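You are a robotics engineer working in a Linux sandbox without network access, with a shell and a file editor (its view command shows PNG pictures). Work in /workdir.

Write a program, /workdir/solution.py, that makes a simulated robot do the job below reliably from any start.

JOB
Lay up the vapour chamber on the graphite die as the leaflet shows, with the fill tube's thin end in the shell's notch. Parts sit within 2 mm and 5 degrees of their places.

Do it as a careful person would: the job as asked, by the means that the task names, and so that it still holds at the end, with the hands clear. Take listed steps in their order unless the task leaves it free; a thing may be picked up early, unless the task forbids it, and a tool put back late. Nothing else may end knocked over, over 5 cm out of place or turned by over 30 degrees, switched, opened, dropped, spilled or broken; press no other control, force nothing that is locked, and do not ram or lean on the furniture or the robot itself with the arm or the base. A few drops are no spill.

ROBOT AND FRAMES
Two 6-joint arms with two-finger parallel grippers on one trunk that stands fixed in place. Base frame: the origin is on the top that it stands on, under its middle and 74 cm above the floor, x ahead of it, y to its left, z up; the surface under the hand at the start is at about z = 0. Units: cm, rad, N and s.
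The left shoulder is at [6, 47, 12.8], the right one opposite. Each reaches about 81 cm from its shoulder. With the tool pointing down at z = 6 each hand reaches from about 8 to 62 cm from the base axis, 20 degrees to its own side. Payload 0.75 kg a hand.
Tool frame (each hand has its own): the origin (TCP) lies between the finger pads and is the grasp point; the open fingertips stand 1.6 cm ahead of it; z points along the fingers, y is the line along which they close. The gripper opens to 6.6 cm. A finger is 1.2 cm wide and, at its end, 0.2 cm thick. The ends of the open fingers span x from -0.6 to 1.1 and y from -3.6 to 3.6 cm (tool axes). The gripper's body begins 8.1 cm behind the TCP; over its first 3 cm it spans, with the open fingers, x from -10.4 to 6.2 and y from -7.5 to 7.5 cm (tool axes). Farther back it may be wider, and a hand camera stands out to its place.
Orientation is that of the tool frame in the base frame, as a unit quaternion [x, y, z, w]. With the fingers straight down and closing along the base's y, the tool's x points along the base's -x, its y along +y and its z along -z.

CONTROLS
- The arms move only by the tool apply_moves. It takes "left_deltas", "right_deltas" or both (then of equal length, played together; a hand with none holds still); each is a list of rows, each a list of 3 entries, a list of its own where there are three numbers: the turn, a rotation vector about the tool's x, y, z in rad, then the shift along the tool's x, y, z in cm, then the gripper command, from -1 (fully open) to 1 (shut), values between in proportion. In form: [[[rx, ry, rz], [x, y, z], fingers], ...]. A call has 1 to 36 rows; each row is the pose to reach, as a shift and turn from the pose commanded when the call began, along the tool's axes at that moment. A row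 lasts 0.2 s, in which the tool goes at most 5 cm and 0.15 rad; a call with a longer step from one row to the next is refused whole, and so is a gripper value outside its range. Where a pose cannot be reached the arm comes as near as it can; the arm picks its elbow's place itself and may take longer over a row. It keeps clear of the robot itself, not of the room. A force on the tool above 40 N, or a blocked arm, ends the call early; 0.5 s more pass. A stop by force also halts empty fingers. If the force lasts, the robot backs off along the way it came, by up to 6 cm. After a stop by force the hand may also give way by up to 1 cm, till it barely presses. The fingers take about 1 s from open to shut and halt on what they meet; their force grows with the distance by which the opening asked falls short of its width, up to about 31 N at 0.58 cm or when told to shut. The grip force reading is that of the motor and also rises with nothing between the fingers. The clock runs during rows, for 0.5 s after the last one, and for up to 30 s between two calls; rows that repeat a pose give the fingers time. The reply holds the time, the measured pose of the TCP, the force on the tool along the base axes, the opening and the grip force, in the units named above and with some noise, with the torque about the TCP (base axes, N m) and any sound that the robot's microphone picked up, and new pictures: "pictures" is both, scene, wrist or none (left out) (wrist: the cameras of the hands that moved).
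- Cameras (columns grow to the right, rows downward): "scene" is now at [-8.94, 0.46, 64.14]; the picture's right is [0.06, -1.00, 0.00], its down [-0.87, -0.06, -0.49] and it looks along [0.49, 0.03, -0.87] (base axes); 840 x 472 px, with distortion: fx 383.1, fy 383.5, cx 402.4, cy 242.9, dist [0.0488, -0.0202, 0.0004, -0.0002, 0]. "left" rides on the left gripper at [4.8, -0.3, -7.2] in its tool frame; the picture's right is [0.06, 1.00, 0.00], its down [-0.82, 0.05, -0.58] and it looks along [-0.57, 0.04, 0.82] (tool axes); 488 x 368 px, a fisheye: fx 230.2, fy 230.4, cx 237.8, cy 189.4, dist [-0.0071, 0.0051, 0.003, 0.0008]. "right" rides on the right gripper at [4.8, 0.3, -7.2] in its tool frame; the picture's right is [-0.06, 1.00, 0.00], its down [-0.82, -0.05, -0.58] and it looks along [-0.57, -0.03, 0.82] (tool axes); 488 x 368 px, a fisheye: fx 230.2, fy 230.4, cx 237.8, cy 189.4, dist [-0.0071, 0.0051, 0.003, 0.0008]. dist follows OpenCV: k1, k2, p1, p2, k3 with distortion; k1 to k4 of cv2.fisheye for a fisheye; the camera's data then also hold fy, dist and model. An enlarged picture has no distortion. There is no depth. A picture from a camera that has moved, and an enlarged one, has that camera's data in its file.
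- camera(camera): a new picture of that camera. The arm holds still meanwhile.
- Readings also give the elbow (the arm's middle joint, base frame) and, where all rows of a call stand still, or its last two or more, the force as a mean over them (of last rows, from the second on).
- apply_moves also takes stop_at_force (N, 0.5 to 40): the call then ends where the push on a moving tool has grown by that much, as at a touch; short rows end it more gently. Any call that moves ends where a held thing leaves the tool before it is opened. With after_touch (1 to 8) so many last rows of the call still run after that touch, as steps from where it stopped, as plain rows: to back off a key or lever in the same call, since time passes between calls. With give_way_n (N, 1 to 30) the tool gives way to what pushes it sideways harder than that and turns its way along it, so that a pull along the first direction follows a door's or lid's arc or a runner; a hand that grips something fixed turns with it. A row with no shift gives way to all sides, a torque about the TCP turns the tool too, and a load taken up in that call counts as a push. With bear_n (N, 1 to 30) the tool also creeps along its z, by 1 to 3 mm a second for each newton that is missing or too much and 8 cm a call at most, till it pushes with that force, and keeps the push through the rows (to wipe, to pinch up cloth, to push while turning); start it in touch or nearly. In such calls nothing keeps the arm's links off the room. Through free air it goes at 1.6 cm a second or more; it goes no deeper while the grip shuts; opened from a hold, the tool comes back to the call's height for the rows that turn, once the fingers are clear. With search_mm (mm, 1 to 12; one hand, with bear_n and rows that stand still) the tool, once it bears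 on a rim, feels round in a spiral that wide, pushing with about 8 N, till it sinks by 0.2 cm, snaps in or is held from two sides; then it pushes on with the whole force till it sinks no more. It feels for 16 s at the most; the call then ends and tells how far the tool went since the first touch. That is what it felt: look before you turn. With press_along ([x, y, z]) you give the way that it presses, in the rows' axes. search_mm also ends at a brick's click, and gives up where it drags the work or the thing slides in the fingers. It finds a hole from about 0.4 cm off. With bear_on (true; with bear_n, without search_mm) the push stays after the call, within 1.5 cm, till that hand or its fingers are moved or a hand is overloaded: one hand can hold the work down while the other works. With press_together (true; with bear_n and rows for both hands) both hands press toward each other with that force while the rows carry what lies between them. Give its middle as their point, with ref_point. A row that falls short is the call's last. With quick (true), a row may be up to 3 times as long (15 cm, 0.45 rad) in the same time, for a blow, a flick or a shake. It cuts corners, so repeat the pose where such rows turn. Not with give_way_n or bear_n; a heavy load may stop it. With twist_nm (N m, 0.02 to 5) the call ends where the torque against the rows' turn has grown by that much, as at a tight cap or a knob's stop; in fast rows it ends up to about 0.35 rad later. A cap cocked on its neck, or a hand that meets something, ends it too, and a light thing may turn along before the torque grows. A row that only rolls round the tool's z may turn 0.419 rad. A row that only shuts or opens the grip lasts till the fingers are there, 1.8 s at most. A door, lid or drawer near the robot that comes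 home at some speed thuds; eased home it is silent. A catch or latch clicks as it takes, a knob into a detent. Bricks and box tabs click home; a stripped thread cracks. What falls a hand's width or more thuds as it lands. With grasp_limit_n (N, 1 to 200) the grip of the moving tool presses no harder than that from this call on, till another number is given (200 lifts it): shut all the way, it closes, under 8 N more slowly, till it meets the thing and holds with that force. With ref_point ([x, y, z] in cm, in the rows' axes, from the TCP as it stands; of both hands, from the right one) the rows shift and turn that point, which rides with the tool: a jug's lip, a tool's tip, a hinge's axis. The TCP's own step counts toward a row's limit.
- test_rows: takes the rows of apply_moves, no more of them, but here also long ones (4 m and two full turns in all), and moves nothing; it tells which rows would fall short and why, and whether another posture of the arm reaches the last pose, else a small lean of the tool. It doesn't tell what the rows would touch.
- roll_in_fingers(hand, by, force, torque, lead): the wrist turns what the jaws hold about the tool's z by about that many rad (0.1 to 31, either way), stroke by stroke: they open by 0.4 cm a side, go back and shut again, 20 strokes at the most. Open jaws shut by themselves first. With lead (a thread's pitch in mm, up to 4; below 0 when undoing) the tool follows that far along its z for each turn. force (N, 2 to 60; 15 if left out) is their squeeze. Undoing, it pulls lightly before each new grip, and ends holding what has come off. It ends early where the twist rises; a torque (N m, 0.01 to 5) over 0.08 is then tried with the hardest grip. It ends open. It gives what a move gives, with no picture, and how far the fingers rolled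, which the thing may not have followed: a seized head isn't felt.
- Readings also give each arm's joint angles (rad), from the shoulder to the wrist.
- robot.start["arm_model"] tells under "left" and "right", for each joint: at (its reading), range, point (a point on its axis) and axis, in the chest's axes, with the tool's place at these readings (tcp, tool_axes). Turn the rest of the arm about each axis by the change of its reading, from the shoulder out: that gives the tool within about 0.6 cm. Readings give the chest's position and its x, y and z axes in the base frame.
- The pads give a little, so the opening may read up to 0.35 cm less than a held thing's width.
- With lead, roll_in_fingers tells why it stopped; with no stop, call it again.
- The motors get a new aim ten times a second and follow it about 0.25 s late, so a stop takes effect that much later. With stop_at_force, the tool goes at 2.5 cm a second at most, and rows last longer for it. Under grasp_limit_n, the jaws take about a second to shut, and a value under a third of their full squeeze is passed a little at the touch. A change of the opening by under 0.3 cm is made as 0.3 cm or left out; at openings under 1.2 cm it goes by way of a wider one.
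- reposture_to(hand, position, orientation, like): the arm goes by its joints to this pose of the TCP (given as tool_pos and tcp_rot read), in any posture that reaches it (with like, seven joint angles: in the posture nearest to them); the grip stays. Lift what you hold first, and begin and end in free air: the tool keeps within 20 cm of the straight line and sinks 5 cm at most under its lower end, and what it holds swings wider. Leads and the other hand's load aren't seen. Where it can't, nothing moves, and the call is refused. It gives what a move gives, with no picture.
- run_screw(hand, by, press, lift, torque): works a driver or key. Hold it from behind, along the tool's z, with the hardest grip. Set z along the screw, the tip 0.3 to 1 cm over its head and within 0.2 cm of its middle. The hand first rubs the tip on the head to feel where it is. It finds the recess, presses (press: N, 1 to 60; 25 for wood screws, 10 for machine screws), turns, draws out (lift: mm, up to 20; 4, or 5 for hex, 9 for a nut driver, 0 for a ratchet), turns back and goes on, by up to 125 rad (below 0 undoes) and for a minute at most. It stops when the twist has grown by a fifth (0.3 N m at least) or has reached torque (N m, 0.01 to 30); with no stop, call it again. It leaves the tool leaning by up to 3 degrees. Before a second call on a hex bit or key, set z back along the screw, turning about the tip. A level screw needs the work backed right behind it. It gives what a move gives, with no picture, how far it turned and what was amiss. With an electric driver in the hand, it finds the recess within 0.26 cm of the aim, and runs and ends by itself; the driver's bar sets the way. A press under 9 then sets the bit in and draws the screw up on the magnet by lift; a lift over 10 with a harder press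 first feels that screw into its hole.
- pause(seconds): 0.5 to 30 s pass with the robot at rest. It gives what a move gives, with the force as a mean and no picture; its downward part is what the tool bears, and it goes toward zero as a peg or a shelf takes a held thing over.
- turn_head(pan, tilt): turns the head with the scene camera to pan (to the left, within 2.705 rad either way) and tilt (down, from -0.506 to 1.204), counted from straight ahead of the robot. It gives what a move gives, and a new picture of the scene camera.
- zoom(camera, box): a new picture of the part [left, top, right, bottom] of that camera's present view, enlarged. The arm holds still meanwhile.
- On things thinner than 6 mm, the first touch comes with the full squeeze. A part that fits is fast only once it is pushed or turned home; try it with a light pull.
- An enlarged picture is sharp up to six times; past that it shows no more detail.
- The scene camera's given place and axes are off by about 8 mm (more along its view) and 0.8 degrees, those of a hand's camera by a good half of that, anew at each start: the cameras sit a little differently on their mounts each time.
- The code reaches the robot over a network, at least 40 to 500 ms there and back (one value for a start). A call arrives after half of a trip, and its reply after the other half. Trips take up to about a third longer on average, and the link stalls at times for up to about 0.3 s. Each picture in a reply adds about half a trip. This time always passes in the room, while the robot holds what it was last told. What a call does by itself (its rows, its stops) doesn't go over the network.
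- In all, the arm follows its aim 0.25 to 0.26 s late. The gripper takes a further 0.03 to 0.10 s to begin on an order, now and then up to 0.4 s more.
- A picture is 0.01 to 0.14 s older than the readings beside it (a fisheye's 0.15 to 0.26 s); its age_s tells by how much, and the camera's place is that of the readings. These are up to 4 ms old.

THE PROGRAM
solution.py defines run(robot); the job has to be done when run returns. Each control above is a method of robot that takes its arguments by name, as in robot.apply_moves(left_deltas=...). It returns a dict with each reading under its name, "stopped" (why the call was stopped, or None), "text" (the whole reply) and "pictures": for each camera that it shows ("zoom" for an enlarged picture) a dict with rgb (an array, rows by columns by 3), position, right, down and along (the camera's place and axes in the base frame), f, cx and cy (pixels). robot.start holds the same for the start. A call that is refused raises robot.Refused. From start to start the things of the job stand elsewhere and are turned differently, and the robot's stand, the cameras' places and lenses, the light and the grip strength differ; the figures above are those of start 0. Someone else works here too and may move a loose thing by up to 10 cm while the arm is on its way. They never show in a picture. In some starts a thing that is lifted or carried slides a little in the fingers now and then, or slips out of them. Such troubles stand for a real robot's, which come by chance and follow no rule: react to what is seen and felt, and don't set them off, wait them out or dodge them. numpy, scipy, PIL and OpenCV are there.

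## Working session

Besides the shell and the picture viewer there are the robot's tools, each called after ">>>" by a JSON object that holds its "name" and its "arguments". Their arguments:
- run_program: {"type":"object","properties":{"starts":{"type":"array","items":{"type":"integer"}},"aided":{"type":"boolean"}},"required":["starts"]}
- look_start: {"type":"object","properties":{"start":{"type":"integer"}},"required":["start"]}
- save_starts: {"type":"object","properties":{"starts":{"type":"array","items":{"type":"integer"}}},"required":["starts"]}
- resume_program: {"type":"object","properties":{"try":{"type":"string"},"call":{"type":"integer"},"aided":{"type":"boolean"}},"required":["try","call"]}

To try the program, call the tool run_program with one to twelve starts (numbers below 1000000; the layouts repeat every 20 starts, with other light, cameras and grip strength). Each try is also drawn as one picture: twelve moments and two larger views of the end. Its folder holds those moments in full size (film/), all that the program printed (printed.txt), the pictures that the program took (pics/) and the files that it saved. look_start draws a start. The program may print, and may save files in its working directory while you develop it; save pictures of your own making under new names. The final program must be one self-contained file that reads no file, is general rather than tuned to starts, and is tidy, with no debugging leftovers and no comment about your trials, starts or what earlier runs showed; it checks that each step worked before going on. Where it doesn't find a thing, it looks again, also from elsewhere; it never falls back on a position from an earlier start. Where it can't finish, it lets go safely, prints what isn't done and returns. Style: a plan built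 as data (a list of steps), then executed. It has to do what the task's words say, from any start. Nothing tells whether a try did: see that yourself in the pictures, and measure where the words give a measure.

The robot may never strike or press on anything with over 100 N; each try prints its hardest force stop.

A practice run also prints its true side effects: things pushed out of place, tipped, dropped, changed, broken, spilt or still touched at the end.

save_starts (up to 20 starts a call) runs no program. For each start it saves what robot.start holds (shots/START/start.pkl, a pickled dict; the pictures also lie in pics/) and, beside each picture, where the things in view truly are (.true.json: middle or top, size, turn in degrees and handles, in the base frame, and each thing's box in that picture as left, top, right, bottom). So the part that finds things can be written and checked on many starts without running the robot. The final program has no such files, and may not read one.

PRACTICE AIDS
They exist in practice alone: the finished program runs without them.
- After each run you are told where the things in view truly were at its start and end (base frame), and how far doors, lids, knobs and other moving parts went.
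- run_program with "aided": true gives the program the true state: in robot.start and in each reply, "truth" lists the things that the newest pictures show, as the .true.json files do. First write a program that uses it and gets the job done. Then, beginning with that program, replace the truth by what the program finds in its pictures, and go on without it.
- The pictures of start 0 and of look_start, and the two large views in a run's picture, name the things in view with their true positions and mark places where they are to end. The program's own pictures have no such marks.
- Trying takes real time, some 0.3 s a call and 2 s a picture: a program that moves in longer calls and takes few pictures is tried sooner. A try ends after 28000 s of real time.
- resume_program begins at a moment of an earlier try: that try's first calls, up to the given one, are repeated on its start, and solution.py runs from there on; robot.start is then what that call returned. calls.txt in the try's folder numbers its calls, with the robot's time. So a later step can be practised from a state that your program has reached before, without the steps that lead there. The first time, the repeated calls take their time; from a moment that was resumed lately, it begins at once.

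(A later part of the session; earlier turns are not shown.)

```bash
cd /workdir/dev; cat p0_head.py p2_parts.py p6_hand.py
```

```text
"""Lays up the vapour chamber on the graphite die, in the order of the leaflet.

Every part is located by fitting its edges in the camera pictures. The hand camera measures
where the hand truly is and how the part lies in the fingers; the arm is corrected until the
part stands over its place, and the result is checked before the next step. Units: cm, rad, N.
"""
from contextlib import suppress
from dataclasses import dataclass
from functools import partial
from itertools import product
from operator import itemgetter

import cv2
import numpy as np
from scipy.linalg import block_diag
from scipy.spatial import ConvexHull, KDTree
from scipy.spatial.transform import Rotation

UP = np.array([0.0, 0.0, 1.0])
BY_SCORE = itemgetter(0)


# ---------------------------------------------------------------- geometry

def turn(vector):
    return Rotation.from_rotvec(vector).as_matrix()


def turn_of(matrix):
    return Rotation.from_matrix(matrix).as_rotvec()


def pose(position=(0, 0, 0), rotation=None):
    result = np.eye(4)
    result[:3, 3] = position
    if rotation is not None:
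        result[:3, :3] = rotation
    return result


def flat(x, y, z, yaw):
    return pose((x, y, z), turn(UP * yaw))


def inverse(frame):
    return pose(-frame[:3, :3].T @ frame[:3, 3], frame[:3, :3].T)


def apply(frame, points):
    return np.asarray(points, float) @ frame[:3, :3].T + frame[:3, 3]


def nudge(frame, step):
    """The frame shifted by step[:3] and turned about its origin by step[3:], in outer axes."""
    return pose(frame[:3, 3] + step[:3], turn(step[3:]) @ frame[:3, :3])


def gap(frame, other):
    """The step that nudges other onto frame."""
    return np.r_[frame[:3, 3] - other[:3, 3], turn_of(frame[:3, :3] @ other[:3, :3].T)]


def lifted(frame, height):
    return pose(frame[:3, 3] + UP * height, frame[:3, :3])


def yaw_of(frame):
    return np.arctan2(frame[1, 0], frame[0, 0])


def tilt_of(frame):
    return np.arccos(np.clip(frame[2, 2], -1, 1))


def wrap(angle, period=2 * np.pi):
    return (angle + period / 2) % period - period / 2


def norm(vector, axis=None):
    return np.linalg.norm(vector, axis=axis)


def unit(vectors):
    return vectors / (np.linalg.norm(vectors, axis=-1, keepdims=True) + 1e-12)


def spread(shift, rise, tilt, yaw):
    """The covariance of a pose's step, from standard deviations."""
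    return np.diag(np.square([shift, shift, rise, tilt, tilt, yaw]))


def spread_along(shift):
    """The covariance of a pose that is in doubt along one line only, by this shift."""
    return np.pad(np.outer(shift, shift), (0, 3))


# ---------------------------------------------------------------- the things of the job
# Frames: x along the length, z up from the underside. The die's origin lies on the bench between
# its pins, with the forks toward -y; the tube lies along y, about its axis, thin end toward +y.

PIN_X, POST_X, NOTCH_X = 5.4, 2.8, 2.6
DIE_TOP, BED_TOP, PIN_TOP, FORK_TOP = 1.75, 3.4, 6.84, 4.32
FLOOR, RIM, POST_TOP = 0.2, 0.8, 1.05
WICK_H, RING_H, SHEET_H, BLOCK_H, PEG_TOP, WEIGHT_H = 0.2, 0.4, 0.25, 1.6, 3.0, 2.6
TUBE_R, TUBE_Y, TUBE_Z = 0.4, -5.01, 3.92
RACK_TOP = 1.8
SIDES = (-1, 1)
POSTS = [k * POST_X for k in (-1, 0, 1)]
PIN_HOLES = [(k * PIN_X, 0.3) for k in SIDES]


def die_shape():
    shape = Shape()
    shape.box((-8.48, 8.48), (-9.18, 4.18), (0, DIE_TOP))
    shape.box((-6.2, 6.2), (-1.88, 1.88), (DIE_TOP, BED_TOP))
    for k in SIDES:
        shape.lathe((k * PIN_X, 0, 0), [(BED_TOP, 0.255), (PIN_TOP - 0.25, 0.255), (PIN_TOP, 0.1)],
                    rims=[0, 2])
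        shape.box((k * 8.13, k * 10.5), (-3.48, -1.52), (DIE_TOP, 2.17), foot=False)
        shape.box((k * 8.5, k * 10.5), (-3.48, -1.52), (0, DIE_TOP), edges=False)
        bolt = 0.565 * Shape.spokes(UP, 6) + (k * 9.6, -2.5, 2.61)
        shape.path(*bolt, bolt[0])
        shape.solid([*bolt, *(bolt - 0.44 * UP)])
    saddle = TUBE_Z - TUBE_R
    prong = [(0.44, saddle), (0.44, 4.03), (0.69, FORK_TOP), (1.0, FORK_TOP), (1.0, saddle)]
    for ys in ((-3.9, -3.3), (-7.5, -6.9)):
        shape.box((NOTCH_X - 1, NOTCH_X + 1), ys, (DIE_TOP, saddle), edges=False)
        for k in SIDES:
            shape.solid([(NOTCH_X + k * x, y, z) for y in ys for x, z in prong])
            shape.rectangle((NOTCH_X + k * 0.69, NOTCH_X + k), ys, FORK_TOP)
            for y in ys:
                shape.path((NOTCH_X + k, y, DIE_TOP), (NOTCH_X + k, y, FORK_TOP))
    shape.box((NOTCH_X - 1, NOTCH_X + 1), (-8.59, -8.0), (DIE_TOP, 4.08), foot=False)
    return shape


def shell_shape():
    shape = Shape()
    length, width, cavity = (-6.2, 6.2), (-2.6, 2.6), ((-4.6, 4.6), (-2.2, 2.2))
    shape.box(cavity[0], width, (0, FLOOR), edges=False)
    for k in SIDES:
        shape.box((k * 4.6, k * 6.2), width, (0, RIM), [(k * PIN_X, 0, 0.4)], edges=False)
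        shape.box(cavity[0], (k * 2.2, k * 2.6), (0, RIM), edges=False)
        shape.circle((k * PIN_X, 0, RIM), 0.395)
        shape.circle((k * PIN_X, 0, RIM - 0.1), 0.29)
        x = NOTCH_X + k * 0.325
        for end, y in ((6.2, 2.6), (4.6, 2.2)):
            shape.path((NOTCH_X, -y, FLOOR), (x, -y, FLOOR), (x, -y, RIM), (k * end, -y, RIM),
                       (k * end, y, RIM), (0, y, RIM))
        shape.path((x, -2.2, RIM), (x, -2.6, RIM))
        for y in width:
            shape.path((k * 6.2, y, 0), (k * 6.2, y, RIM))
    shape.rectangle(length, width, 0)
    shape.rectangle(*cavity, FLOOR)
    for x in POSTS:
        shape.lathe((x, 0, 0), [(FLOOR, 0.25), (POST_TOP - 0.18, 0.25), (POST_TOP, 0.13)],
                    rims=[0, 2])
    return shape


def plate_shape(length, width, height, holes, chamfer=0.0):
    shape = Shape()
    shape.box((-length / 2, length / 2), (-width / 2, width / 2), (0, height),
              [(x, 0, radius + chamfer) for x, radius in holes])
    for x, radius in holes:
        shape.circle((x, 0, height), radius + chamfer)
        shape.circle((x, 0, height - chamfer if chamfer else 0), radius)
    return shape


def ribbed_board_shape():
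    shape = plate_shape(14.38, 24.96, 0.72, [])
    for x, y in product((-3.82, 3.82), (-8.52, 0, 8.52)):
        shape.box((x - 0.4, x + 0.4), (y - 1.55, y + 1.55), (0, RACK_TOP), edges=False)
    return shape


def pegged_board_shape():
    shape = plate_shape(14, 9.96, 0.68, [])
    for x in (-4.53, 0, 4.53):
        shape.solid(0.5 * np.vstack([Shape.spokes(UP, 8)] * 2) + (x, -2.62, 0)
                    + np.repeat([0, RACK_TOP], 8)[:, None] * UP)
    for y in (0.15, 4.0):
        shape.box((-3.2, -1.4), (y - 0.28, y + 0.28), (0.68, RACK_TOP), foot=False)
    return shape


def block_shape():
    shape = plate_shape(12.8, 4.6, BLOCK_H, PIN_HOLES, 0.1)
    shape.lathe((0, 0, 0), [(BLOCK_H, 0.4), (PEG_TOP - 0.3, 0.4), (PEG_TOP, 0.2)], rims=[0, 2])
    return shape


def ring_shape(radius, height, bore, chamfer):
    shape = Shape()
    shape.lathe((0, 0, 0), [(0, radius), (height, radius)], [0, 1], bores=[(0, 0, bore + chamfer)])
    shape.circle((0, 0, height), bore + chamfer)
    shape.circle((0, 0, height - chamfer), bore)
    return shape


def tube_shape():
    shape = Shape()
    shape.lathe((0, 0, 0), [(-2.85, TUBE_R), (1.85, TUBE_R), (2.15, 0.243)], [0], axis=(0, 1, 0))
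    shape.lathe((0, 0, 0), [(2.15, 0.243), (2.85, 0.243)], [1], axis=(0, 1, 0))
    return shape


def finger_corner(opening, side, front, outer, up):
    """A point on a finger's edge, in the tool's axes about the middle between the fingertips."""
    x = 0.5 + 0.193 * up if front else -0.5 - 0.368 * up
    y = opening / 2 - 0.008 + (0.167 + 0.463 * up if outer else 0.107 * up)
    return x, side * y, -up


def finger_points(opening, heights):
    return np.array([finger_corner(opening, side, front, outer, up)
                     for side in SIDES for front in (0, 1) for outer in (0, 1) for up in heights])


def jaws_shape(opening):
    shape = Shape(halo=0.06)
    for side in SIDES:
        corner = partial(finger_corner, opening, side)
        shape.solid([corner(f, o, up) for f in (0, 1) for o in (0, 1) for up in (0, 5)])
        shape.path(corner(1, 1, 3), corner(1, 1, 0), corner(1, 0, 0), corner(0, 0, 0),
                   corner(0, 0, 3))
        shape.path(corner(1, 0, 0), corner(1, 0, 3))
        shape.solid([(x, side * (opening / 2 + y), z) for x in (-3.2, 2.6) for y in (0.4, 2.7)
                     for z in (-5, -9.7)])
    return shape


@dataclass
class Kind:
    """How a sort of thing looks, and how it is held."""
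    shape: Shape
    colour: str
    size: tuple                 # its footprint
    top: float                  # the height of its upper face
    period: float = np.pi       # its symmetry about z; 0 if it is round
    rest: float = 0.0           # the height at which it lies ready
    grip: tuple = (0, 0, 0)     # where the fingertips take it
    squeeze: float = 0.0
    mass: float = 0.0
    middle: tuple = (0, 0, 0)   # the middle of its footprint
    mark_x: float = 0.0         # where along its length it shows which way round it lies
    rolls: bool = False         # whether it is thick enough to stand on its rim

    @property
    def width(self):
        return min(self.size)


KINDS = {
    "die": Kind(die_shape(), "dark", (17, 13.4), DIE_TOP, 2 * np.pi, middle=(0, -2.5, 0)),
    "ribbed board": Kind(ribbed_board_shape(), "plain", (14.4, 25), 0.72),
    "pegged board": Kind(pegged_board_shape(), "plain", (14, 10), 0.68, 2 * np.pi),
    "shell": Kind(shell_shape(), "copper", (12.4, 5.2), RIM, 2 * np.pi, RACK_TOP,
                  grip=(0, 0, 0.05), squeeze=25, mass=0.3, mark_x=NOTCH_X),
    "sheet": Kind(plate_shape(12.4, 5.2, SHEET_H, [(x, 0.345) for x in POSTS] + PIN_HOLES),
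                  "copper", (12.4, 5.2), SHEET_H, np.pi, RACK_TOP,
                  grip=(0, 0, -0.14), squeeze=15, mass=0.14),
    "wick": Kind(plate_shape(8.9, 4.0, WICK_H, [(x, 0.335) for x in POSTS]),
                 "copper", (8.9, 4.0), WICK_H, np.pi, RACK_TOP,
                 grip=(0, 0, -0.12), squeeze=10, mass=0.03),
    "block": Kind(block_shape(), "dark", (12.8, 4.6), BLOCK_H,
                  grip=(0, 0, 0.6), squeeze=25, mass=0.17),
    "weight": Kind(ring_shape(2.5, WEIGHT_H, 0.455, 0.15), "metal", (5, 5), WEIGHT_H, 0,
                   grip=(0, 0, 1.2), squeeze=30, mass=0.39, rolls=True),
    "ring": Kind(ring_shape(0.798, RING_H, 0.3, 0.08), "copper", (1.6, 1.6), RING_H, 0, RACK_TOP,
                 grip=(0, 0, -0.12), squeeze=10),
    "tube": Kind(tube_shape(), "copper", (0.8, 5.7), 0, 2 * np.pi, RACK_TOP + TUBE_R,
                 grip=(0, -0.35, -0.45), squeeze=12),
}


class Interrupted(Exception):
    """A move ended early, or a check failed; the step has to be begun anew."""


class Hand:
    """Moves one arm. Poses are those of the middle between the fingertips, in the world."""

    FRICTION = np.array([0.006, 0.010, 0.010, 0.004, 0.004, 0.007])
    LIFTING = np.array([0, 1, 1, 0, 0, 0])
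    # A stroke turns every joint, and always this way, so that friction holds each back alike.
    WAY = np.array([-1, 1, 1, 1, -1, -1])
    SWAY = np.array([0.010, 0, 0, -0.019, 0, 0.022])

    def __init__(self, robot, side):
        self.robot, self.side, self.arm = robot, side, Arm(robot.start, side)
        self.lens = View(robot.start["pictures"][side], Body(side))
        self.camera, self.jaws = self.lens.camera, Body("jaws")
        self.to_tips = inverse(self.arm.mount) @ pose((0.3, 0, 1.6))
        self.held = self.hold = None
        self.fingers, self.parked, self.calibrated = -1.0, False, False
        self.droop = np.zeros(6)
        self.read(robot.start)
        self.aim = self.joints

    def read(self, reply):
        """Takes in a reply; the tool's pose sharpens the coarsely rounded joint readings."""
        side = self.side
        joints = np.array(reply[side + "_joint angles"])[JOINTS]
        tool, jacobian = self.arm.chain(joints)
        stated = pose(reply[side + "_tool_pos"],
                      Rotation.from_quat(reply[side + "_tcp_rot"]).as_matrix())
        weights = np.array([0.06, 0.06, 0.06, 1, 1, 1])
        self.joints = joints + np.linalg.lstsq(
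            np.vstack([jacobian * weights[:, None], np.eye(6)]),
            np.r_[gap(stated, tool) * weights, np.zeros(6)], rcond=None)[0]
        self.opening, self.push = reply[side + "_gripper_width"], reply[side + "_wrist_force"][2]
        self.jaws.shape, self.clock = jaws_shape(self.opening), reply["clock"]
        self.put_camera(self.arm.camera(self.joints))

    def put_camera(self, frame):
        self.camera.frame, self.jaws.frame = frame, frame @ self.to_tips
        if self.held:
            self.held.frame = self.jaws.frame @ self.hold

    def is_credible(self):
        """Whether the camera's fitted place is one that the joint readings allow."""
        return norm(gap(self.camera.frame, self.arm.camera(self.joints))[:3]) < 6

    def tips(self, joints):
        return self.arm.camera(joints) @ self.to_tips

    def solve(self, frame, joints=None):
        """The joint angles that bring the fingertips to frame, or None if there are none."""
        joints = self.arm.solve(frame, self.arm.posture(frame) if joints is None else joints,
                                self.tips)
        return joints if self.arm.allows(joints) else None

    def reach(self, frame, joints=None):
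        joints = self.solve(frame, joints)
        if joints is None:
            raise Interrupted(f"the {self.side} arm cannot reach there")
        return joints

    def rows(self, path):
        steps = [inverse(self.arm.tool(self.aim)) @ self.arm.tool(joints) for joints in path]
        return {self.side + "_deltas": [[turn_of(step[:3, :3]).round(7).tolist(),
                                         step[:3, 3].round(6).tolist(), self.fingers]
                                        for step in steps]}

    def play(self, aims, **options):
        """Commands these joint angles in turn, one row each, or more where the step is long."""
        self.parked, path = False, []
        for start, end in zip([self.aim] + aims, aims):
            step = gap(self.arm.tool(end), self.arm.tool(start))
            count = int(max(norm(step[:3]) / 4.5, norm(step[3:]) / 0.135)) + 1
            path += list(np.linspace(start, end, count + 1)[1:])
        for first in range(0, len(path), 36):
            part = path[first:first + 36]
            reply = self.robot.apply_moves(**self.rows(part), **options)
            self.read(reply)
            self.aim = self.joints if reply["stopped"] else part[-1]
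            if reply["stopped"]:
                raise Interrupted(reply["stopped"])

    def line(self, start, end, pace=3.0):
        """Joint angles along a straight line of the tool, at most pace cm apart."""
        a, b = self.arm.tool(start)[:3, 3], self.arm.tool(end)[:3, 3]
        spin = sum(norm(gap(self.arm.tool(start + (end - start) * (k + 1) / 4),
                            self.arm.tool(start + (end - start) * k / 4))[3:]) for k in range(4))
        count = int(max(norm(b - a) / pace, spin / 0.11)) + 1
        path = []
        for share in np.arange(1, count + 1) / count:
            joints = start + (end - start) * share
            frame = pose(a + (b - a) * share, self.arm.tool(joints)[:3, :3])
            solved = self.arm.solve(frame, joints)
            path.append(joints if solved is None else solved)
        return path

    def order(self, joints, way):
        """The aim that brings the soft joints to these angles, when they turn this way."""
        sag = np.array([0, 0.0004, 0.0003, 0, 0, 0]) * -self.arm.chain(joints)[1][2]
        return joints - sag - self.droop * self.LIFTING + self.FRICTION * way

    def go(self, *stops, pace=3.0):
        """Moves along straight lines through these joint angles."""
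        path = [self.joints]
        for joints in stops:
            path += self.line(path[-1], joints, pace)
        ways = (np.diff(path, axis=0) / 0.004).clip(-1, 1)
        self.play([self.order(joints, way) for joints, way in zip(path[1:], ways)])

    def shift(self, height, pace=0.75):
        self.go(self.reach(lifted(self.jaws.frame, height), self.joints), pace=pace)

    def wiggle(self, offset, radius=0.2):
        """Presses toward this offset while circling, which eases a part onto its pins."""
        circle = radius * Shape.spokes(UP, 8)
        self.go(*[self.reach(pose(offset + spoke) @ self.jaws.frame, self.joints)
                  for spoke in (*circle, *circle, 0)])

    def rise(self, height):
        """Lifts the fingertips straight up to this height, or as far as the arm reaches."""
        for _ in range(2):
            missing = height - self.jaws.position[2]
            while missing > 0.5 and self.solve(lifted(self.jaws.frame, missing + 1),
                                               self.joints) is None:
                missing -= 1
            if missing > 0.5:
                self.shift(missing, pace=1.2)

    def stroke(self, frame, gain):
        """Arrives at frame from above, briskly and always alike, and learns the joints' droop."""
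        joints = self.reach(frame, self.joints)
        start = self.order(self.reach(lifted(frame, 1.0), joints) + self.SWAY, -self.WAY)
        end = self.order(joints, self.WAY) - self.droop * (1 - self.LIFTING)
        self.play(self.line(self.aim, start, 2.0)
                  + [end + (start - end) * share for share in (1, 0.6, 0.25, 0)])
        self.droop = self.droop + gain * (self.joints - joints).clip(-0.015, 0.015)

    def set_fingers(self, opening):
        """Sets the opening that the next rows ask for."""
        self.fingers = float(np.clip(1 - 2 * opening / FULL_OPENING, -1, 1))

    def grip(self, opening, **options):
        """Opens or shuts the fingers, with the arm's aim eased first so that it does not creep."""
        self.play([self.order(self.joints, 0)])
        self.set_fingers(opening)
        self.play([self.aim] * 2, **options)

    def has(self, kind):
        """Whether the fingers stand as far apart as such a part is wide."""
        return kind.width - 0.45 < self.opening < kind.width + 0.15

    def repose(self, joints):
        """Goes to these joint angles by an absolute order, so that the aim is known exactly."""
        tool = self.arm.tool(joints)
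        self.read(self.robot.reposture_to(
            hand=self.side, position=tool[:3, 3].tolist(), like=np.insert(joints, 2, 0).tolist(),
            orientation=Rotation.from_matrix(tool[:3, :3]).as_quat().tolist()))
        self.aim = joints

    def park(self):
        """Takes the hand aside, in front of its shoulder and out of the scene camera's view."""
        if not self.parked:
            frame = pose(self.arm.pivots[1] + (20, 0, 14), tool_down(np.pi))
            joints = self.arm.solve(frame, self.arm.posture(frame))
            self.rise(TRAVEL_HEIGHT)
            with suppress(self.robot.Refused):
                self.go(joints)
            self.repose(joints)
            self.parked = True
```

```bash
cd /workdir/dev; cat p7_bench.py p8_grasp.py
```

```text
# ---------------------------------------------------------------- the bench

BOARDS = ["ribbed board", "pegged board"]
PARTS = ["shell", "sheet", "wick", "block", "weight", "ring", "ring", "ring", "tube"]
INVENTORY = ["die"] + BOARDS + PARTS
SCENE_DOUBT = spread(0.8, 1.2, 0.015, 0.01)
# How a stray part may lie: pairs of a tilt and the number of its directions to try.
SLANTS = [(0, 1), (0.2, 4), (0.4, 8), (0.62, 4)]
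STEEP_SLANTS = [(0.85, 9), (1.2, 9), (np.pi / 2, 9)]
LIKELY, CERTAIN = 0.08, 0.25        # evidence for a thing


class Thing(Body):
    """A thing on the bench. A fixed one has its final place; a stray one may lie anyhow."""

    def __init__(self, name, frame, stray=False):
        super().__init__(name, KINDS[name].shape, frame)
        self.kind, self.fixed, self.stray = KINDS[name], name == "die", stray

    @property
    def doubt(self):
        return spread(0.2, 0.14, 0.03, 0.02) if self.stray else spread(0.15, 0.01, 0.001, 0.015)

    @property
    def centre(self):
        return apply(self.frame, UP * self.kind.top / 2)

    @property
    def on_rim(self):
        return self.kind.rolls and tilt_of(self.frame) > 1.1

    @property
    def summit(self):
        return self.extent()[:, 2].max()

    def distances(self, points):
        return self.shape.distances(apply(inverse(self.frame), points))

    def section(self, height):
        """Points spread over the footprint, at this height in the thing's own frame."""
        rim = outline(self.kind)[0]
        points = np.vstack([rim * share for share in (1, 0.6, 0.3)])
        return apply(self.frame, np.c_[points, [height] * len(points)])

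    def extent(self):
        return apply(self.frame, self.shape.corners())

    def slants(self, ray):
        """The poses in which it may lie, where this line of sight through it meets the bench."""
        half = UP * self.kind.top / 2
        lowest = flat(*(self.centre - ray * (self.centre - half)[2] / ray[2]), yaw_of(self.frame))
        return [lowest @ pose(rotation=turn(tilt * spoke)) @ pose(-half)
                for tilt, count in SLANTS + (STEEP_SLANTS if self.kind.rolls else [])
                for spoke in Shape.spokes(UP, count)]

    def spin_like(self, frame):
        """Gives a round part, which has no way round of its own, that of this frame."""
        old, new = frame[:3, 2], self.frame[:3, 2]
        new = new if old @ new > 0 else -new
        swing = turn(unit(np.cross(old, new)) * np.arccos(min(1, old @ new)))
        self.frame = pose(self.centre - new * self.kind.top / 2, swing @ frame[:3, :3])

    def area(self, margin=0.0):
        corners = self.extent()[:, :2]
        return np.c_[corners.min(axis=0) - margin, corners.max(axis=0) + margin]


class Bench:
    """What is known of the things on the bench, and the cameras' ways of finding it out."""

    def __init__(self, robot):
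        self.robot = robot
        self.hands = [Hand(robot, side) for side in ("left", "right")]
        self.things, self.close_ups, self.touched = [], [], False
        self.lost_at, self.tried_seat = {name: [] for name in INVENTORY}, {}
        picture = robot.start["pictures"]["scene"]
        self.stated = View.stated_frame(picture)
        self.eye = Body("scene", frame=self.stated)
        self.colour, self.ground = bench_colour(View(picture, self.eye)), None

    def named(self, name):
        return [thing for thing in self.things if thing.name == name]

    def clock(self):
        return max(hand.clock for hand in self.hands)

    def missing(self, name):
        return len(self.named(name)) < INVENTORY.count(name)

    def lose(self, thing):
        self.things.remove(thing)
        spot = thing.position[:2]
        earlier = [other for other in self.lost_at[thing.name] if norm(other - spot) > 4]
        self.lost_at[thing.name] = [spot] + earlier[:3]

    def solids(self):
        return self.things + [hand.jaws for hand in self.hands]

    def picture(self, camera):
        self.close_ups = []
        return View(self.robot.camera(camera=camera.name)["pictures"][camera.name], camera)

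    def close_up(self, whole, points, margin=6):
        """An enlarged part of a whole picture that holds these points."""
        size = np.array([whole.width, whole.height])
        pixels = whole.pixels(points).clip(0, size)
        middle = (pixels.min(axis=0) + pixels.max(axis=0)) / 2
        half = np.maximum(middle - pixels.min(axis=0) + margin, size / 14)
        for view in self.close_ups:
            if (view.focal[0] > 0.3 * whole.focal[0] * (size / half).min()
                    and view.inside(view.pixels(points), 15).all()):
                return view
        for view in [whole] + self.close_ups:
            view.levels.clear()     # edge maps are large, and easily made again
        middle = middle.clip(size / 14, size * 13 / 14)
        box = np.r_[(middle - half).clip(0), np.minimum(middle + half, size)]
        reply = self.robot.zoom(camera=whole.camera.name, box=box.round(1).tolist())
        self.close_ups.append(View(reply["pictures"]["zoom"], whole.camera))
        return self.close_ups[-1]

    def is_vacant(self, name, spot):
        """Whether a part of this name may lie here, for all that is known."""
        rivals = [thing for thing in self.things
                  if thing.name == name or (thing.name in PARTS and not thing.fixed)]
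        return (all(norm(thing.position[:2] - spot[:2]) > thing.kind.width / 2 for thing in rivals)
                and not self.ground.clutter([spot]))

    def guesses(self, view, name, height, area=BENCH_AREA, cell=0.2):
        """For each of the likeliest free places in this view, the ways the thing may lie there."""
        kind, stray = KINDS[name], self.touched and name in PARTS
        found = [(score, frame)
                 for score, frame in candidates(view, kind, height, self.colour, area, cell, 12)
                 if name not in PARTS or self.is_vacant(name, frame[:3, 3])]
        yaws = (0, np.pi) if kind.period > np.pi else (0,)
        return [[Thing(name, frame @ flat(0, 0, 0, yaw) @ inverse(pose(kind.middle)), stray)
                 for yaw in yaws] for score, frame in found[:4] if score > 0.7 * found[0][0]]

    def clearances(self, points, but):
        """How near each point comes to the bench and the things on it; below zero if it enters."""
        others = [thing.distances(points) for thing in self.things if thing is not but]
        return np.min([points[:, 2]] + others, axis=0)

    def headroom(self, thing):
        return self.clearances(thing.section(thing.shape.corners()[:, 2].min()), thing).min()

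    def surface(self, thing, ray, depth):
        """Moves a thing back along the line of sight till it lies no deeper than this in others."""
        while ray[2] < 0 and self.headroom(thing) < -depth:
            thing.frame = pose(-0.15 * ray) @ thing.frame

    def refit(self, view, thing, doubt):
        """Fits a thing of known height, whatever its seeming distance; returns the evidence."""
        height, ray = thing.position[2], unit(thing.position - view.camera.position)
        fit([view], thing, self.solids(), doubt + spread_along(0.5 * ray))
        score = evidence(view, thing, self.solids())
        thing.frame = pose(ray * (height - thing.position[2]) / ray[2]) @ thing.frame
        return score

    def pallor(self, view, thing):
        """From 0 to 1, how much a copper part's face lacks both its colour and a glare."""
        colours = view.sample(view.pixels(thing.section(thing.kind.top))[None], view.rgb)[0]
        share = np.maximum(colour_maps(colours, self.colour)["copper"], colours[:, 0] > 248).mean()
        return max(0.0, 1 - 4 * share) if thing.kind.colour == "copper" else 0.0

    def is_phantom(self, view, thing):
        """Whether a fit lies mostly outside the picture, or in line with a known namesake."""
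        ray = unit(thing.centre - view.camera.position)
        return view.inside(view.pixels(thing.extent())).mean() < 0.4 or any(
            norm(np.cross(ray, other.centre - thing.centre)) < (0.3 if other.fixed else 0.8)
            for other in self.named(thing.name) if other is not thing)

    def settle(self, view, thing):
        """Fits a guess to a picture and returns the evidence for it. A stray one may lie aslant."""
        if not thing.stray:
            return self.refit(view, thing, spread(0.3, 0.01, 0.001, 0.03))
        start, ray, fits = thing.frame, unit(thing.centre - view.camera.position), []
        doubt = (spread(0.3, 0.1, 0.09, 0.07) + spread_along(0.84 * ray)
                 + spread_along(0.05 * thing.kind.size[0] * start[:3, 0]))
        for seed in [start] + thing.slants(ray):
            thing.frame = seed
            self.surface(thing, ray, 0.1)
            score = fit([view], thing, [hand.jaws for hand in self.hands], doubt)
            self.surface(thing, ray, 0.3)
            if not self.is_phantom(view, thing):
                fits.append((score, thing.frame))

        def merit(frame):
            thing.frame = frame
            return evidence(view, thing, self.solids()) - 0.05 * tilt_of(frame), frame

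        score, thing.frame = max((merit(frame) for _, frame in sorted(fits, key=BY_SCORE)[-18:]),
                                 key=BY_SCORE, default=(-1, start))
        if not thing.kind.period:
            thing.spin_like(start)
        # A picture tells little of a small part's distance, but it has to rest on something.
        for _ in range(8 if thing.kind.width < 2 else 0):
            thing.frame = pose(ray * self.headroom(thing).clip(-0.15, 0.15)) @ thing.frame
        return score - 0.15 * self.pallor(view, thing)

    def suspects(self, name, whole, places):
        """Batches of guesses: first the seat that such a part was tried on, then each place."""
        if name in self.tried_seat:
            yield [Thing(name, self.tried_seat[name], stray=True)]
        for area, height in places:
            view, cell = whole, np.clip(np.ptp(area, axis=1).max() / 250, 0.06, 0.2)
            if area is not BENCH_AREA:
                view = self.close_up(whole, [(x, y, height) for x, y in product(*area)])
            yield [thing for ways in self.guesses(view, name, height, area, cell) for thing in ways]

    def find(self, name, whole, places):
        """Looks for one more thing of this name in these places: pairs of area and height."""
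        fits = []
        for things in self.suspects(name, whole, places):
            fits += [(self.settle(self.close_up(whole, thing.extent()), thing), thing)
                     for thing in things]
            score, thing = max(fits, key=BY_SCORE, default=(0, None))
            if score > CERTAIN:
                break
        if score > LIKELY:
            self.things.append(thing)

    def places(self, whole, name):
        """Where the scene camera is to look for a thing: first where something has changed."""
        kind, die, places = KINDS[name], self.named("die")[0].area(1), []
        changes = self.ground.changes(whole) if self.lost_at[name] and name in PARTS else []
        for area in sorted(changes, key=lambda a: norm(a.mean(axis=1) - self.lost_at[name][0])):
            on_die = (area[:, 0] < die[:, 1]).all() and (die[:, 0] < area[:, 1]).all()
            places += [(self.ground.raised(area, height + kind.top), height)
                       for height in ((1.5, 5.0) if on_die else (0.8,))]
        if kind.width < 2:
            places += [(board.area(), kind.rest) for board in self.named("pegged board")]
        return places + [(BENCH_AREA, kind.rest)]

    def level_scene(self, views, reaches):
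        """Fits the scene camera's height and tilt together with all things' places."""
        priors = {thing: (thing.frame, spread(2, 0.005, 0.0005, 0.05)) for thing in self.things}
        priors[self.eye] = (self.stated, SCENE_DOUBT)
        refine(traces_of(views, self.things, self.things), priors, reaches)

    def confirm(self, whole, thing):
        """Fits a known thing to a close-up, and forgets it if it is no longer there."""
        before, view = thing.frame, self.close_up(whole, thing.extent())
        if self.refit(view, thing, thing.doubt) < (LIKELY if thing.stray else 0):
            thing.frame = before
            self.lose(thing)

    def find_fixtures(self, whole):
        """Finds the die and the boards, and by them where the scene camera truly is."""
        for name in ["die"] + BOARDS:
            ways = self.guesses(whole, name, 0)[0]
            self.things.append(max(ways, key=partial(self.settle, whole)))
        self.level_scene([whole], (4, 3, 3, 2, 2))
        for thing in list(self.things):
            self.confirm(whole, thing)
        self.level_scene(self.close_ups, (4, 3, 2, 2))

    def survey(self):
        """With the scene camera: checks the known places, and looks for whatever is missing."""
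        whole = self.picture(self.eye)
        for thing in [thing for thing in self.things if not thing.fixed]:
            self.confirm(whole, thing)
        if not self.touched:
            self.things = []
            self.find_fixtures(whole)
            self.ground = Ground(whole, self.colour, self.things)
        for name in BOARDS + PARTS:
            if self.missing(name) and not self.missing("die"):
                self.find(name, whole, self.places(whole, name))
        if not self.touched:
            self.ground = Ground(whole, self.colour, self.things)

    def calibrate(self, hand):
        """Measures where the fingertips are in the hand's camera, unless that is known."""
        if not hand.calibrated:
            jaws, self.close_ups = hand.jaws, []
            tips = apply(jaws.frame, finger_points(hand.opening, [0, 1]))
            hand.calibrated = SEEN < fit([self.close_up(hand.lens, tips, 12)], jaws, [],
                                         spread(0.4, 0.4, 0.008, 0.008), (5, 3, 2, 1.5))
            if hand.calibrated:
                hand.to_tips = inverse(hand.camera.frame) @ jaws.frame
            hand.put_camera(hand.camera.frame)

    def glance(self, hand, points):
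        """A picture from the hand at rest, a close-up of the points, and the expected camera."""
        hand.read(self.robot.pause(seconds=0.6))
        whole, prior = self.picture(hand.camera), hand.arm.expect(hand.joints)
        hand.put_camera(prior[0])
        return whole, self.close_up(whole, points), prior

    def traces(self, hand, views, marks):
        hand.put_camera(hand.camera.frame)
        return traces_of(views, marks, self.solids())

    def look_at_die(self, hand, points):
        """Finds where the hand truly is by the die and what is on it; returns a close-up."""
        whole, close, prior = self.glance(hand, points)
        camera, both, fits = hand.camera, [whole, close], []
        traces = partial(self.traces, hand, marks=[thing for thing in self.things if thing.fixed])
        if hand.held:
            self.check_hold(hand, [close])
        for views in ([whole], both):
            camera.frame = prior[0]
            search(traces(views), camera, 2 * prior[1])
            refine(traces(views), {camera: prior})
            search(traces(both), camera, spread(0.05, 0.05, 0.003, 0.003))
            final = traces(both)
            doubt = refine(final, {camera: prior})
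            fits.append((agreement(final) * hand.is_credible(), camera.frame, doubt))
        score, frame, doubt = max(fits, key=BY_SCORE)
        hand.put_camera(frame if score > 0.8 * SEEN else prior[0])
        if score <= 0.8 * SEEN:
            raise Interrupted("the die is not where it was")
        hand.arm.learn(hand.joints, frame, doubt)
        return close

    def look_at_part(self, hand, part):
        """Finds where the hand and a loose part truly are, helped by what lies near it."""
        whole, close, prior = self.glance(hand, part.extent())
        camera, likely = hand.camera, True
        marks = [thing for thing in self.things if thing.distances([part.position]) < 12]
        priors = {camera: prior}
        priors.update({mark: (mark.frame, mark.doubt) for mark in marks if not mark.fixed})
        search(self.traces(hand, [whole], marks), camera, 2 * prior[1])
        refine(self.traces(hand, [whole], marks), priors)
        if part.stray and norm(part.position - hand.jaws.position) > 6:
            hand.put_camera(camera.frame)
            likely = self.settle(close, part) > LIKELY / 2
            priors[part] = (part.frame, part.doubt)
        else:
            search(self.traces(hand, [close], [part]), part, part.doubt + spread(0, 0.12, 0.008, 0))
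        final = self.traces(hand, [whole, close], marks)
        doubt = refine(final, priors)[:6, :6]
        seen = (likely and hand.is_credible()
                and agreement([trace for trace in final if trace.body is part]) > SEEN)
        for mark in priors.keys() - ({camera, part} if seen else set()):
            mark.frame = priors[mark][0]
        hand.put_camera(camera.frame)
        if not seen:
            raise Interrupted(f"the {part.name} is not where it was")
        hand.arm.learn(hand.joints, camera.frame, doubt)
        return close

    def lies_reversed(self, view, part):
        """Whether the picture shows the part's ends the other way round than supposed."""
        others, merit = [thing for thing in self.solids() if thing is not part], 0
        for sign, yaw in ((-1, 0), (1, np.pi)):
            for trace in matched(view, [Thing(part.name, part.frame @ flat(0, 0, 0, yaw))], others):
                telling = np.abs(np.abs(trace.points[:, 0]) - part.kind.mark_x) < 0.45
                merit += sign * (trace.support() - SEEN)[telling].sum()
        return merit > 3

    def check_hold(self, hand, views):
        """Measures how the part lies in the fingers."""
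        part, axes, fits = hand.held, np.kron(np.eye(2), hand.jaws.frame[:3, :3]), []
        for slip in (1, 4, 10):
            hand.put_camera(hand.camera.frame)
            doubt = np.diag(np.square([0.1 * slip, 0.05, 0.1 * slip, 0.015, 0.03 * slip, 0.01]))
            score = fit(views, part, self.solids(), axes @ doubt @ axes.T)
            fits.append((score - 0.01 * slip, part.frame))
            if score > 1.5 * SEEN:
                break
        score, part.frame = max(fits, key=BY_SCORE)
        if score < SEEN:
            raise Interrupted(f"the {part.name} does not lie in the fingers as it should")
        hand.hold = inverse(hand.jaws.frame) @ part.frame


# ---------------------------------------------------------------- choosing a grasp

LEANS = (0, 0.2, -0.2, 0.4, -0.4, 0.55, -0.55)
RIGHTING_LEANS = (0.8, -0.8)        # these turn a part from its rim onto its face
GRIPPER_BODY = np.array([(x, y, -10) for x in np.linspace(-10.7, 6.2, 5)
                         for y in np.linspace(-7.5, 7.5, 5)])


@dataclass
class Grasp:
    """A way to move a part: the hand, its fingertips in the part's frame, and both ends' turns."""
    cost: float
    hand: Hand
    tips: np.ndarray
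    at_pick: np.ndarray
    at_seat: np.ndarray


def likenesses(part):
    """The turns that leave a part looking the same."""
    if part.name == "tube":
        return [pose(rotation=turn([0, roll, 0])) for roll in (0, 0.25, -0.25, 0.45, -0.45)]
    turns = [flat(0, 0, 0, yaw) for yaw in np.arange(0, 6.2, part.kind.period or np.pi / 8)]
    over = pose(UP * part.kind.top, tool_down(0))
    return turns + [over @ same for same in turns if part.on_rim]


def grips(part, lean):
    """Fingertip poses in a part's frame: closing across it, leaning about the closing line."""
    kind = part.kind
    across, pad = np.pi / 2 if kind.size[1] > kind.size[0] else 0, (kind.top - kind.grip[2]) / 2
    slides = (0, -0.12, 0.12) if part.stray and kind.period else (0,)
    return [flat(*(kind.grip + UP * (pad + 0.25 * abs(lean))), across + yaw)
            @ pose((slide * max(kind.size), 0, 0), tool_down(0) @ turn([0, lean, 0]))
            @ pose(UP * pad)
            for slide in slides for yaw in ((0, np.pi) if kind.period > np.pi else (0,))]


def openings(part):
    """How wide the fingers are before they take a part, and after they let go of it."""
    return np.minimum(FULL_OPENING, part.kind.width + np.array([1.0 if part.stray else 1.5, 1.0]))


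def room(bench, part, tips, opening):
    """How near the fingers come to other things, a little above what the part lies on."""
    points = apply(lifted(tips, 0.3), finger_points(opening, np.arange(0, 5, 0.3)))
    return bench.clearances(points, part).min()


def site_cost(bench, hand, part, tips, opening):
    """How awkward it is to have the fingertips there, and to come and go from above."""
    body, slant = apply(tips, GRIPPER_BODY), np.pi - tilt_of(tips)
    clutter, headroom = bench.ground.clutter(body), bench.clearances(body, part).min()
    low = hand.solve(tips) if slant < 0.95 and clutter < 0.4 and headroom > 0.8 else None
    high = None if low is None else hand.solve(lifted(tips, TRAVEL_HEIGHT - tips[2, 3]), low)
    if high is None or not hand.arm.allows(high, 0.25) or not hand.arm.allows(low, 0.25):
        return np.inf
    return (3 * slant + 3 * max(0, 0.7 - high[2]) + 0.05 * abs(low[5]) + 4 * clutter
            + 10 * max(0, 0.3 - room(bench, part, tips, opening)) + max(0, 3 - headroom)
            + 5 * max(0, 0.7 - min(low[4], high[4])))


def release_height(step, kind, tips):
    """How far above its seat a part is let go, when the fingertips hold it there."""
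    return max(0.0, step.floor - apply(tips, finger_points(kind.width, [0]))[:, 2].min())


def choose_grasp(bench, step, part, seat, failures):
    """The easiest grasp with which one hand can both take the part and set it on its seat.

    After failures the costs are scattered, so that another grasp gets its turn.
    """
    best, scatter = None, partial(np.random.default_rng(failures).uniform, 0, 0.3 * failures)
    for lean, hand in product(LEANS + (RIGHTING_LEANS if part.on_rim else ()), bench.hands):
        if best and best.cost < 6 * abs(lean):
            break
        for tips in grips(part, lean):
            sites = part.frame, lifted(seat, release_height(step, part.kind, tips))
            rate = partial(site_cost, bench, hand, part)
            ends = [min(((rate(frame @ same @ tips, opening) + scatter(), same)
                         for same in likenesses(part)), key=BY_SCORE)
                    for frame, opening in zip(sites, openings(part))]
            cost = ends[0][0] + ends[1][0] + 0.6 * norm(tips[:2, 3] - part.kind.grip[:2])
            if cost < (best.cost if best else np.inf):
                best = Grasp(cost, hand, tips, ends[0][1], ends[1][1])
    if best is None:
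        raise Interrupted(f"no hand reaches both the {part.name} and its place")
    return best


def choose_rest(bench, hand):
    """Where the fingertips, pointing down, set the held part on a free bit of the bench."""
    part, down = hand.held, pose(rotation=tool_down(yaw_of(hand.jaws.frame)))
    lowest = min(0, apply(down @ hand.hold, part.shape.corners())[:, 2].min())
    circle = (max(part.kind.size) / 2 + 2) * Shape.spokes(UP, 12)
    around = np.vstack([circle * share for share in (1, 0.7, 0.35)]) + 0.5 * UP

    def cost(tips):
        points = around + tips[:3, 3] * (1, 1, 0)
        taken = (bench.clearances(points, part) < 0.4).mean() + bench.ground.clutter(points)
        return (site_cost(bench, hand, part, tips, FULL_OPENING) + 50 * taken
                + 0.1 * norm(tips[:3, 3] - hand.jaws.position))

    spots = grid(((14, 45), (-30, 31)), 3, 0.15 - lowest).reshape(-1, 3)
    return min((pose(spot) @ down for spot in spots), key=cost)


def choose_drag(bench, hand, part):
    """Where shut fingertips can press on a hemmed-in part, and the shift that frees it best."""
    kind, (rim, normals, _) = part.kind, outline(part.kind)
    top = TUBE_R if part.name == "tube" else kind.top
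    face = apply(part.frame, np.c_[rim - 0.15 * normals, [top + 0.15] * len(rim)])
    around = apply(part.frame, np.c_[rim + normals, [top + 0.8] * len(rim)])

    def crowding(shift):
        path = np.vstack([face + shift * share for share in (0.25, 0.5, 0.75, 1)])
        return (-30 * (bench.clearances(path, part) - 0.2).clip(None, 0).mean()
                - bench.clearances(around + shift, part).clip(None, 1).mean()
                + bench.ground.clutter(around + shift))

    shift = min(3 * Shape.spokes(UP, 16), key=crowding)
    spots = ([part.centre + UP * kind.width / 2] if part.on_rim else
             apply(part.frame, 0.3 * Shape.spokes(UP, 4) * (*kind.size, 0) + top * UP))

    def cost(tips):
        return (site_cost(bench, hand, part, tips, 0)
                - 0.1 * unit(tips[:3, 3] - part.position) @ shift
                - 10 * min(0, room(bench, part, pose(shift) @ tips, 0)))

    ways = product(spots, np.arange(8) * np.pi / 4, (0, 0.3, -0.3, 0.55, -0.55))
    tips = min((pose(spot, tool_down(yaw) @ turn([0, lean, 0])) for spot, yaw, lean in ways),
               key=cost)
    if cost(tips) > 8:
        raise Interrupted(f"the {part.name} lies where the fingers cannot get at it")
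    return inverse(part.frame) @ tips, shift
```

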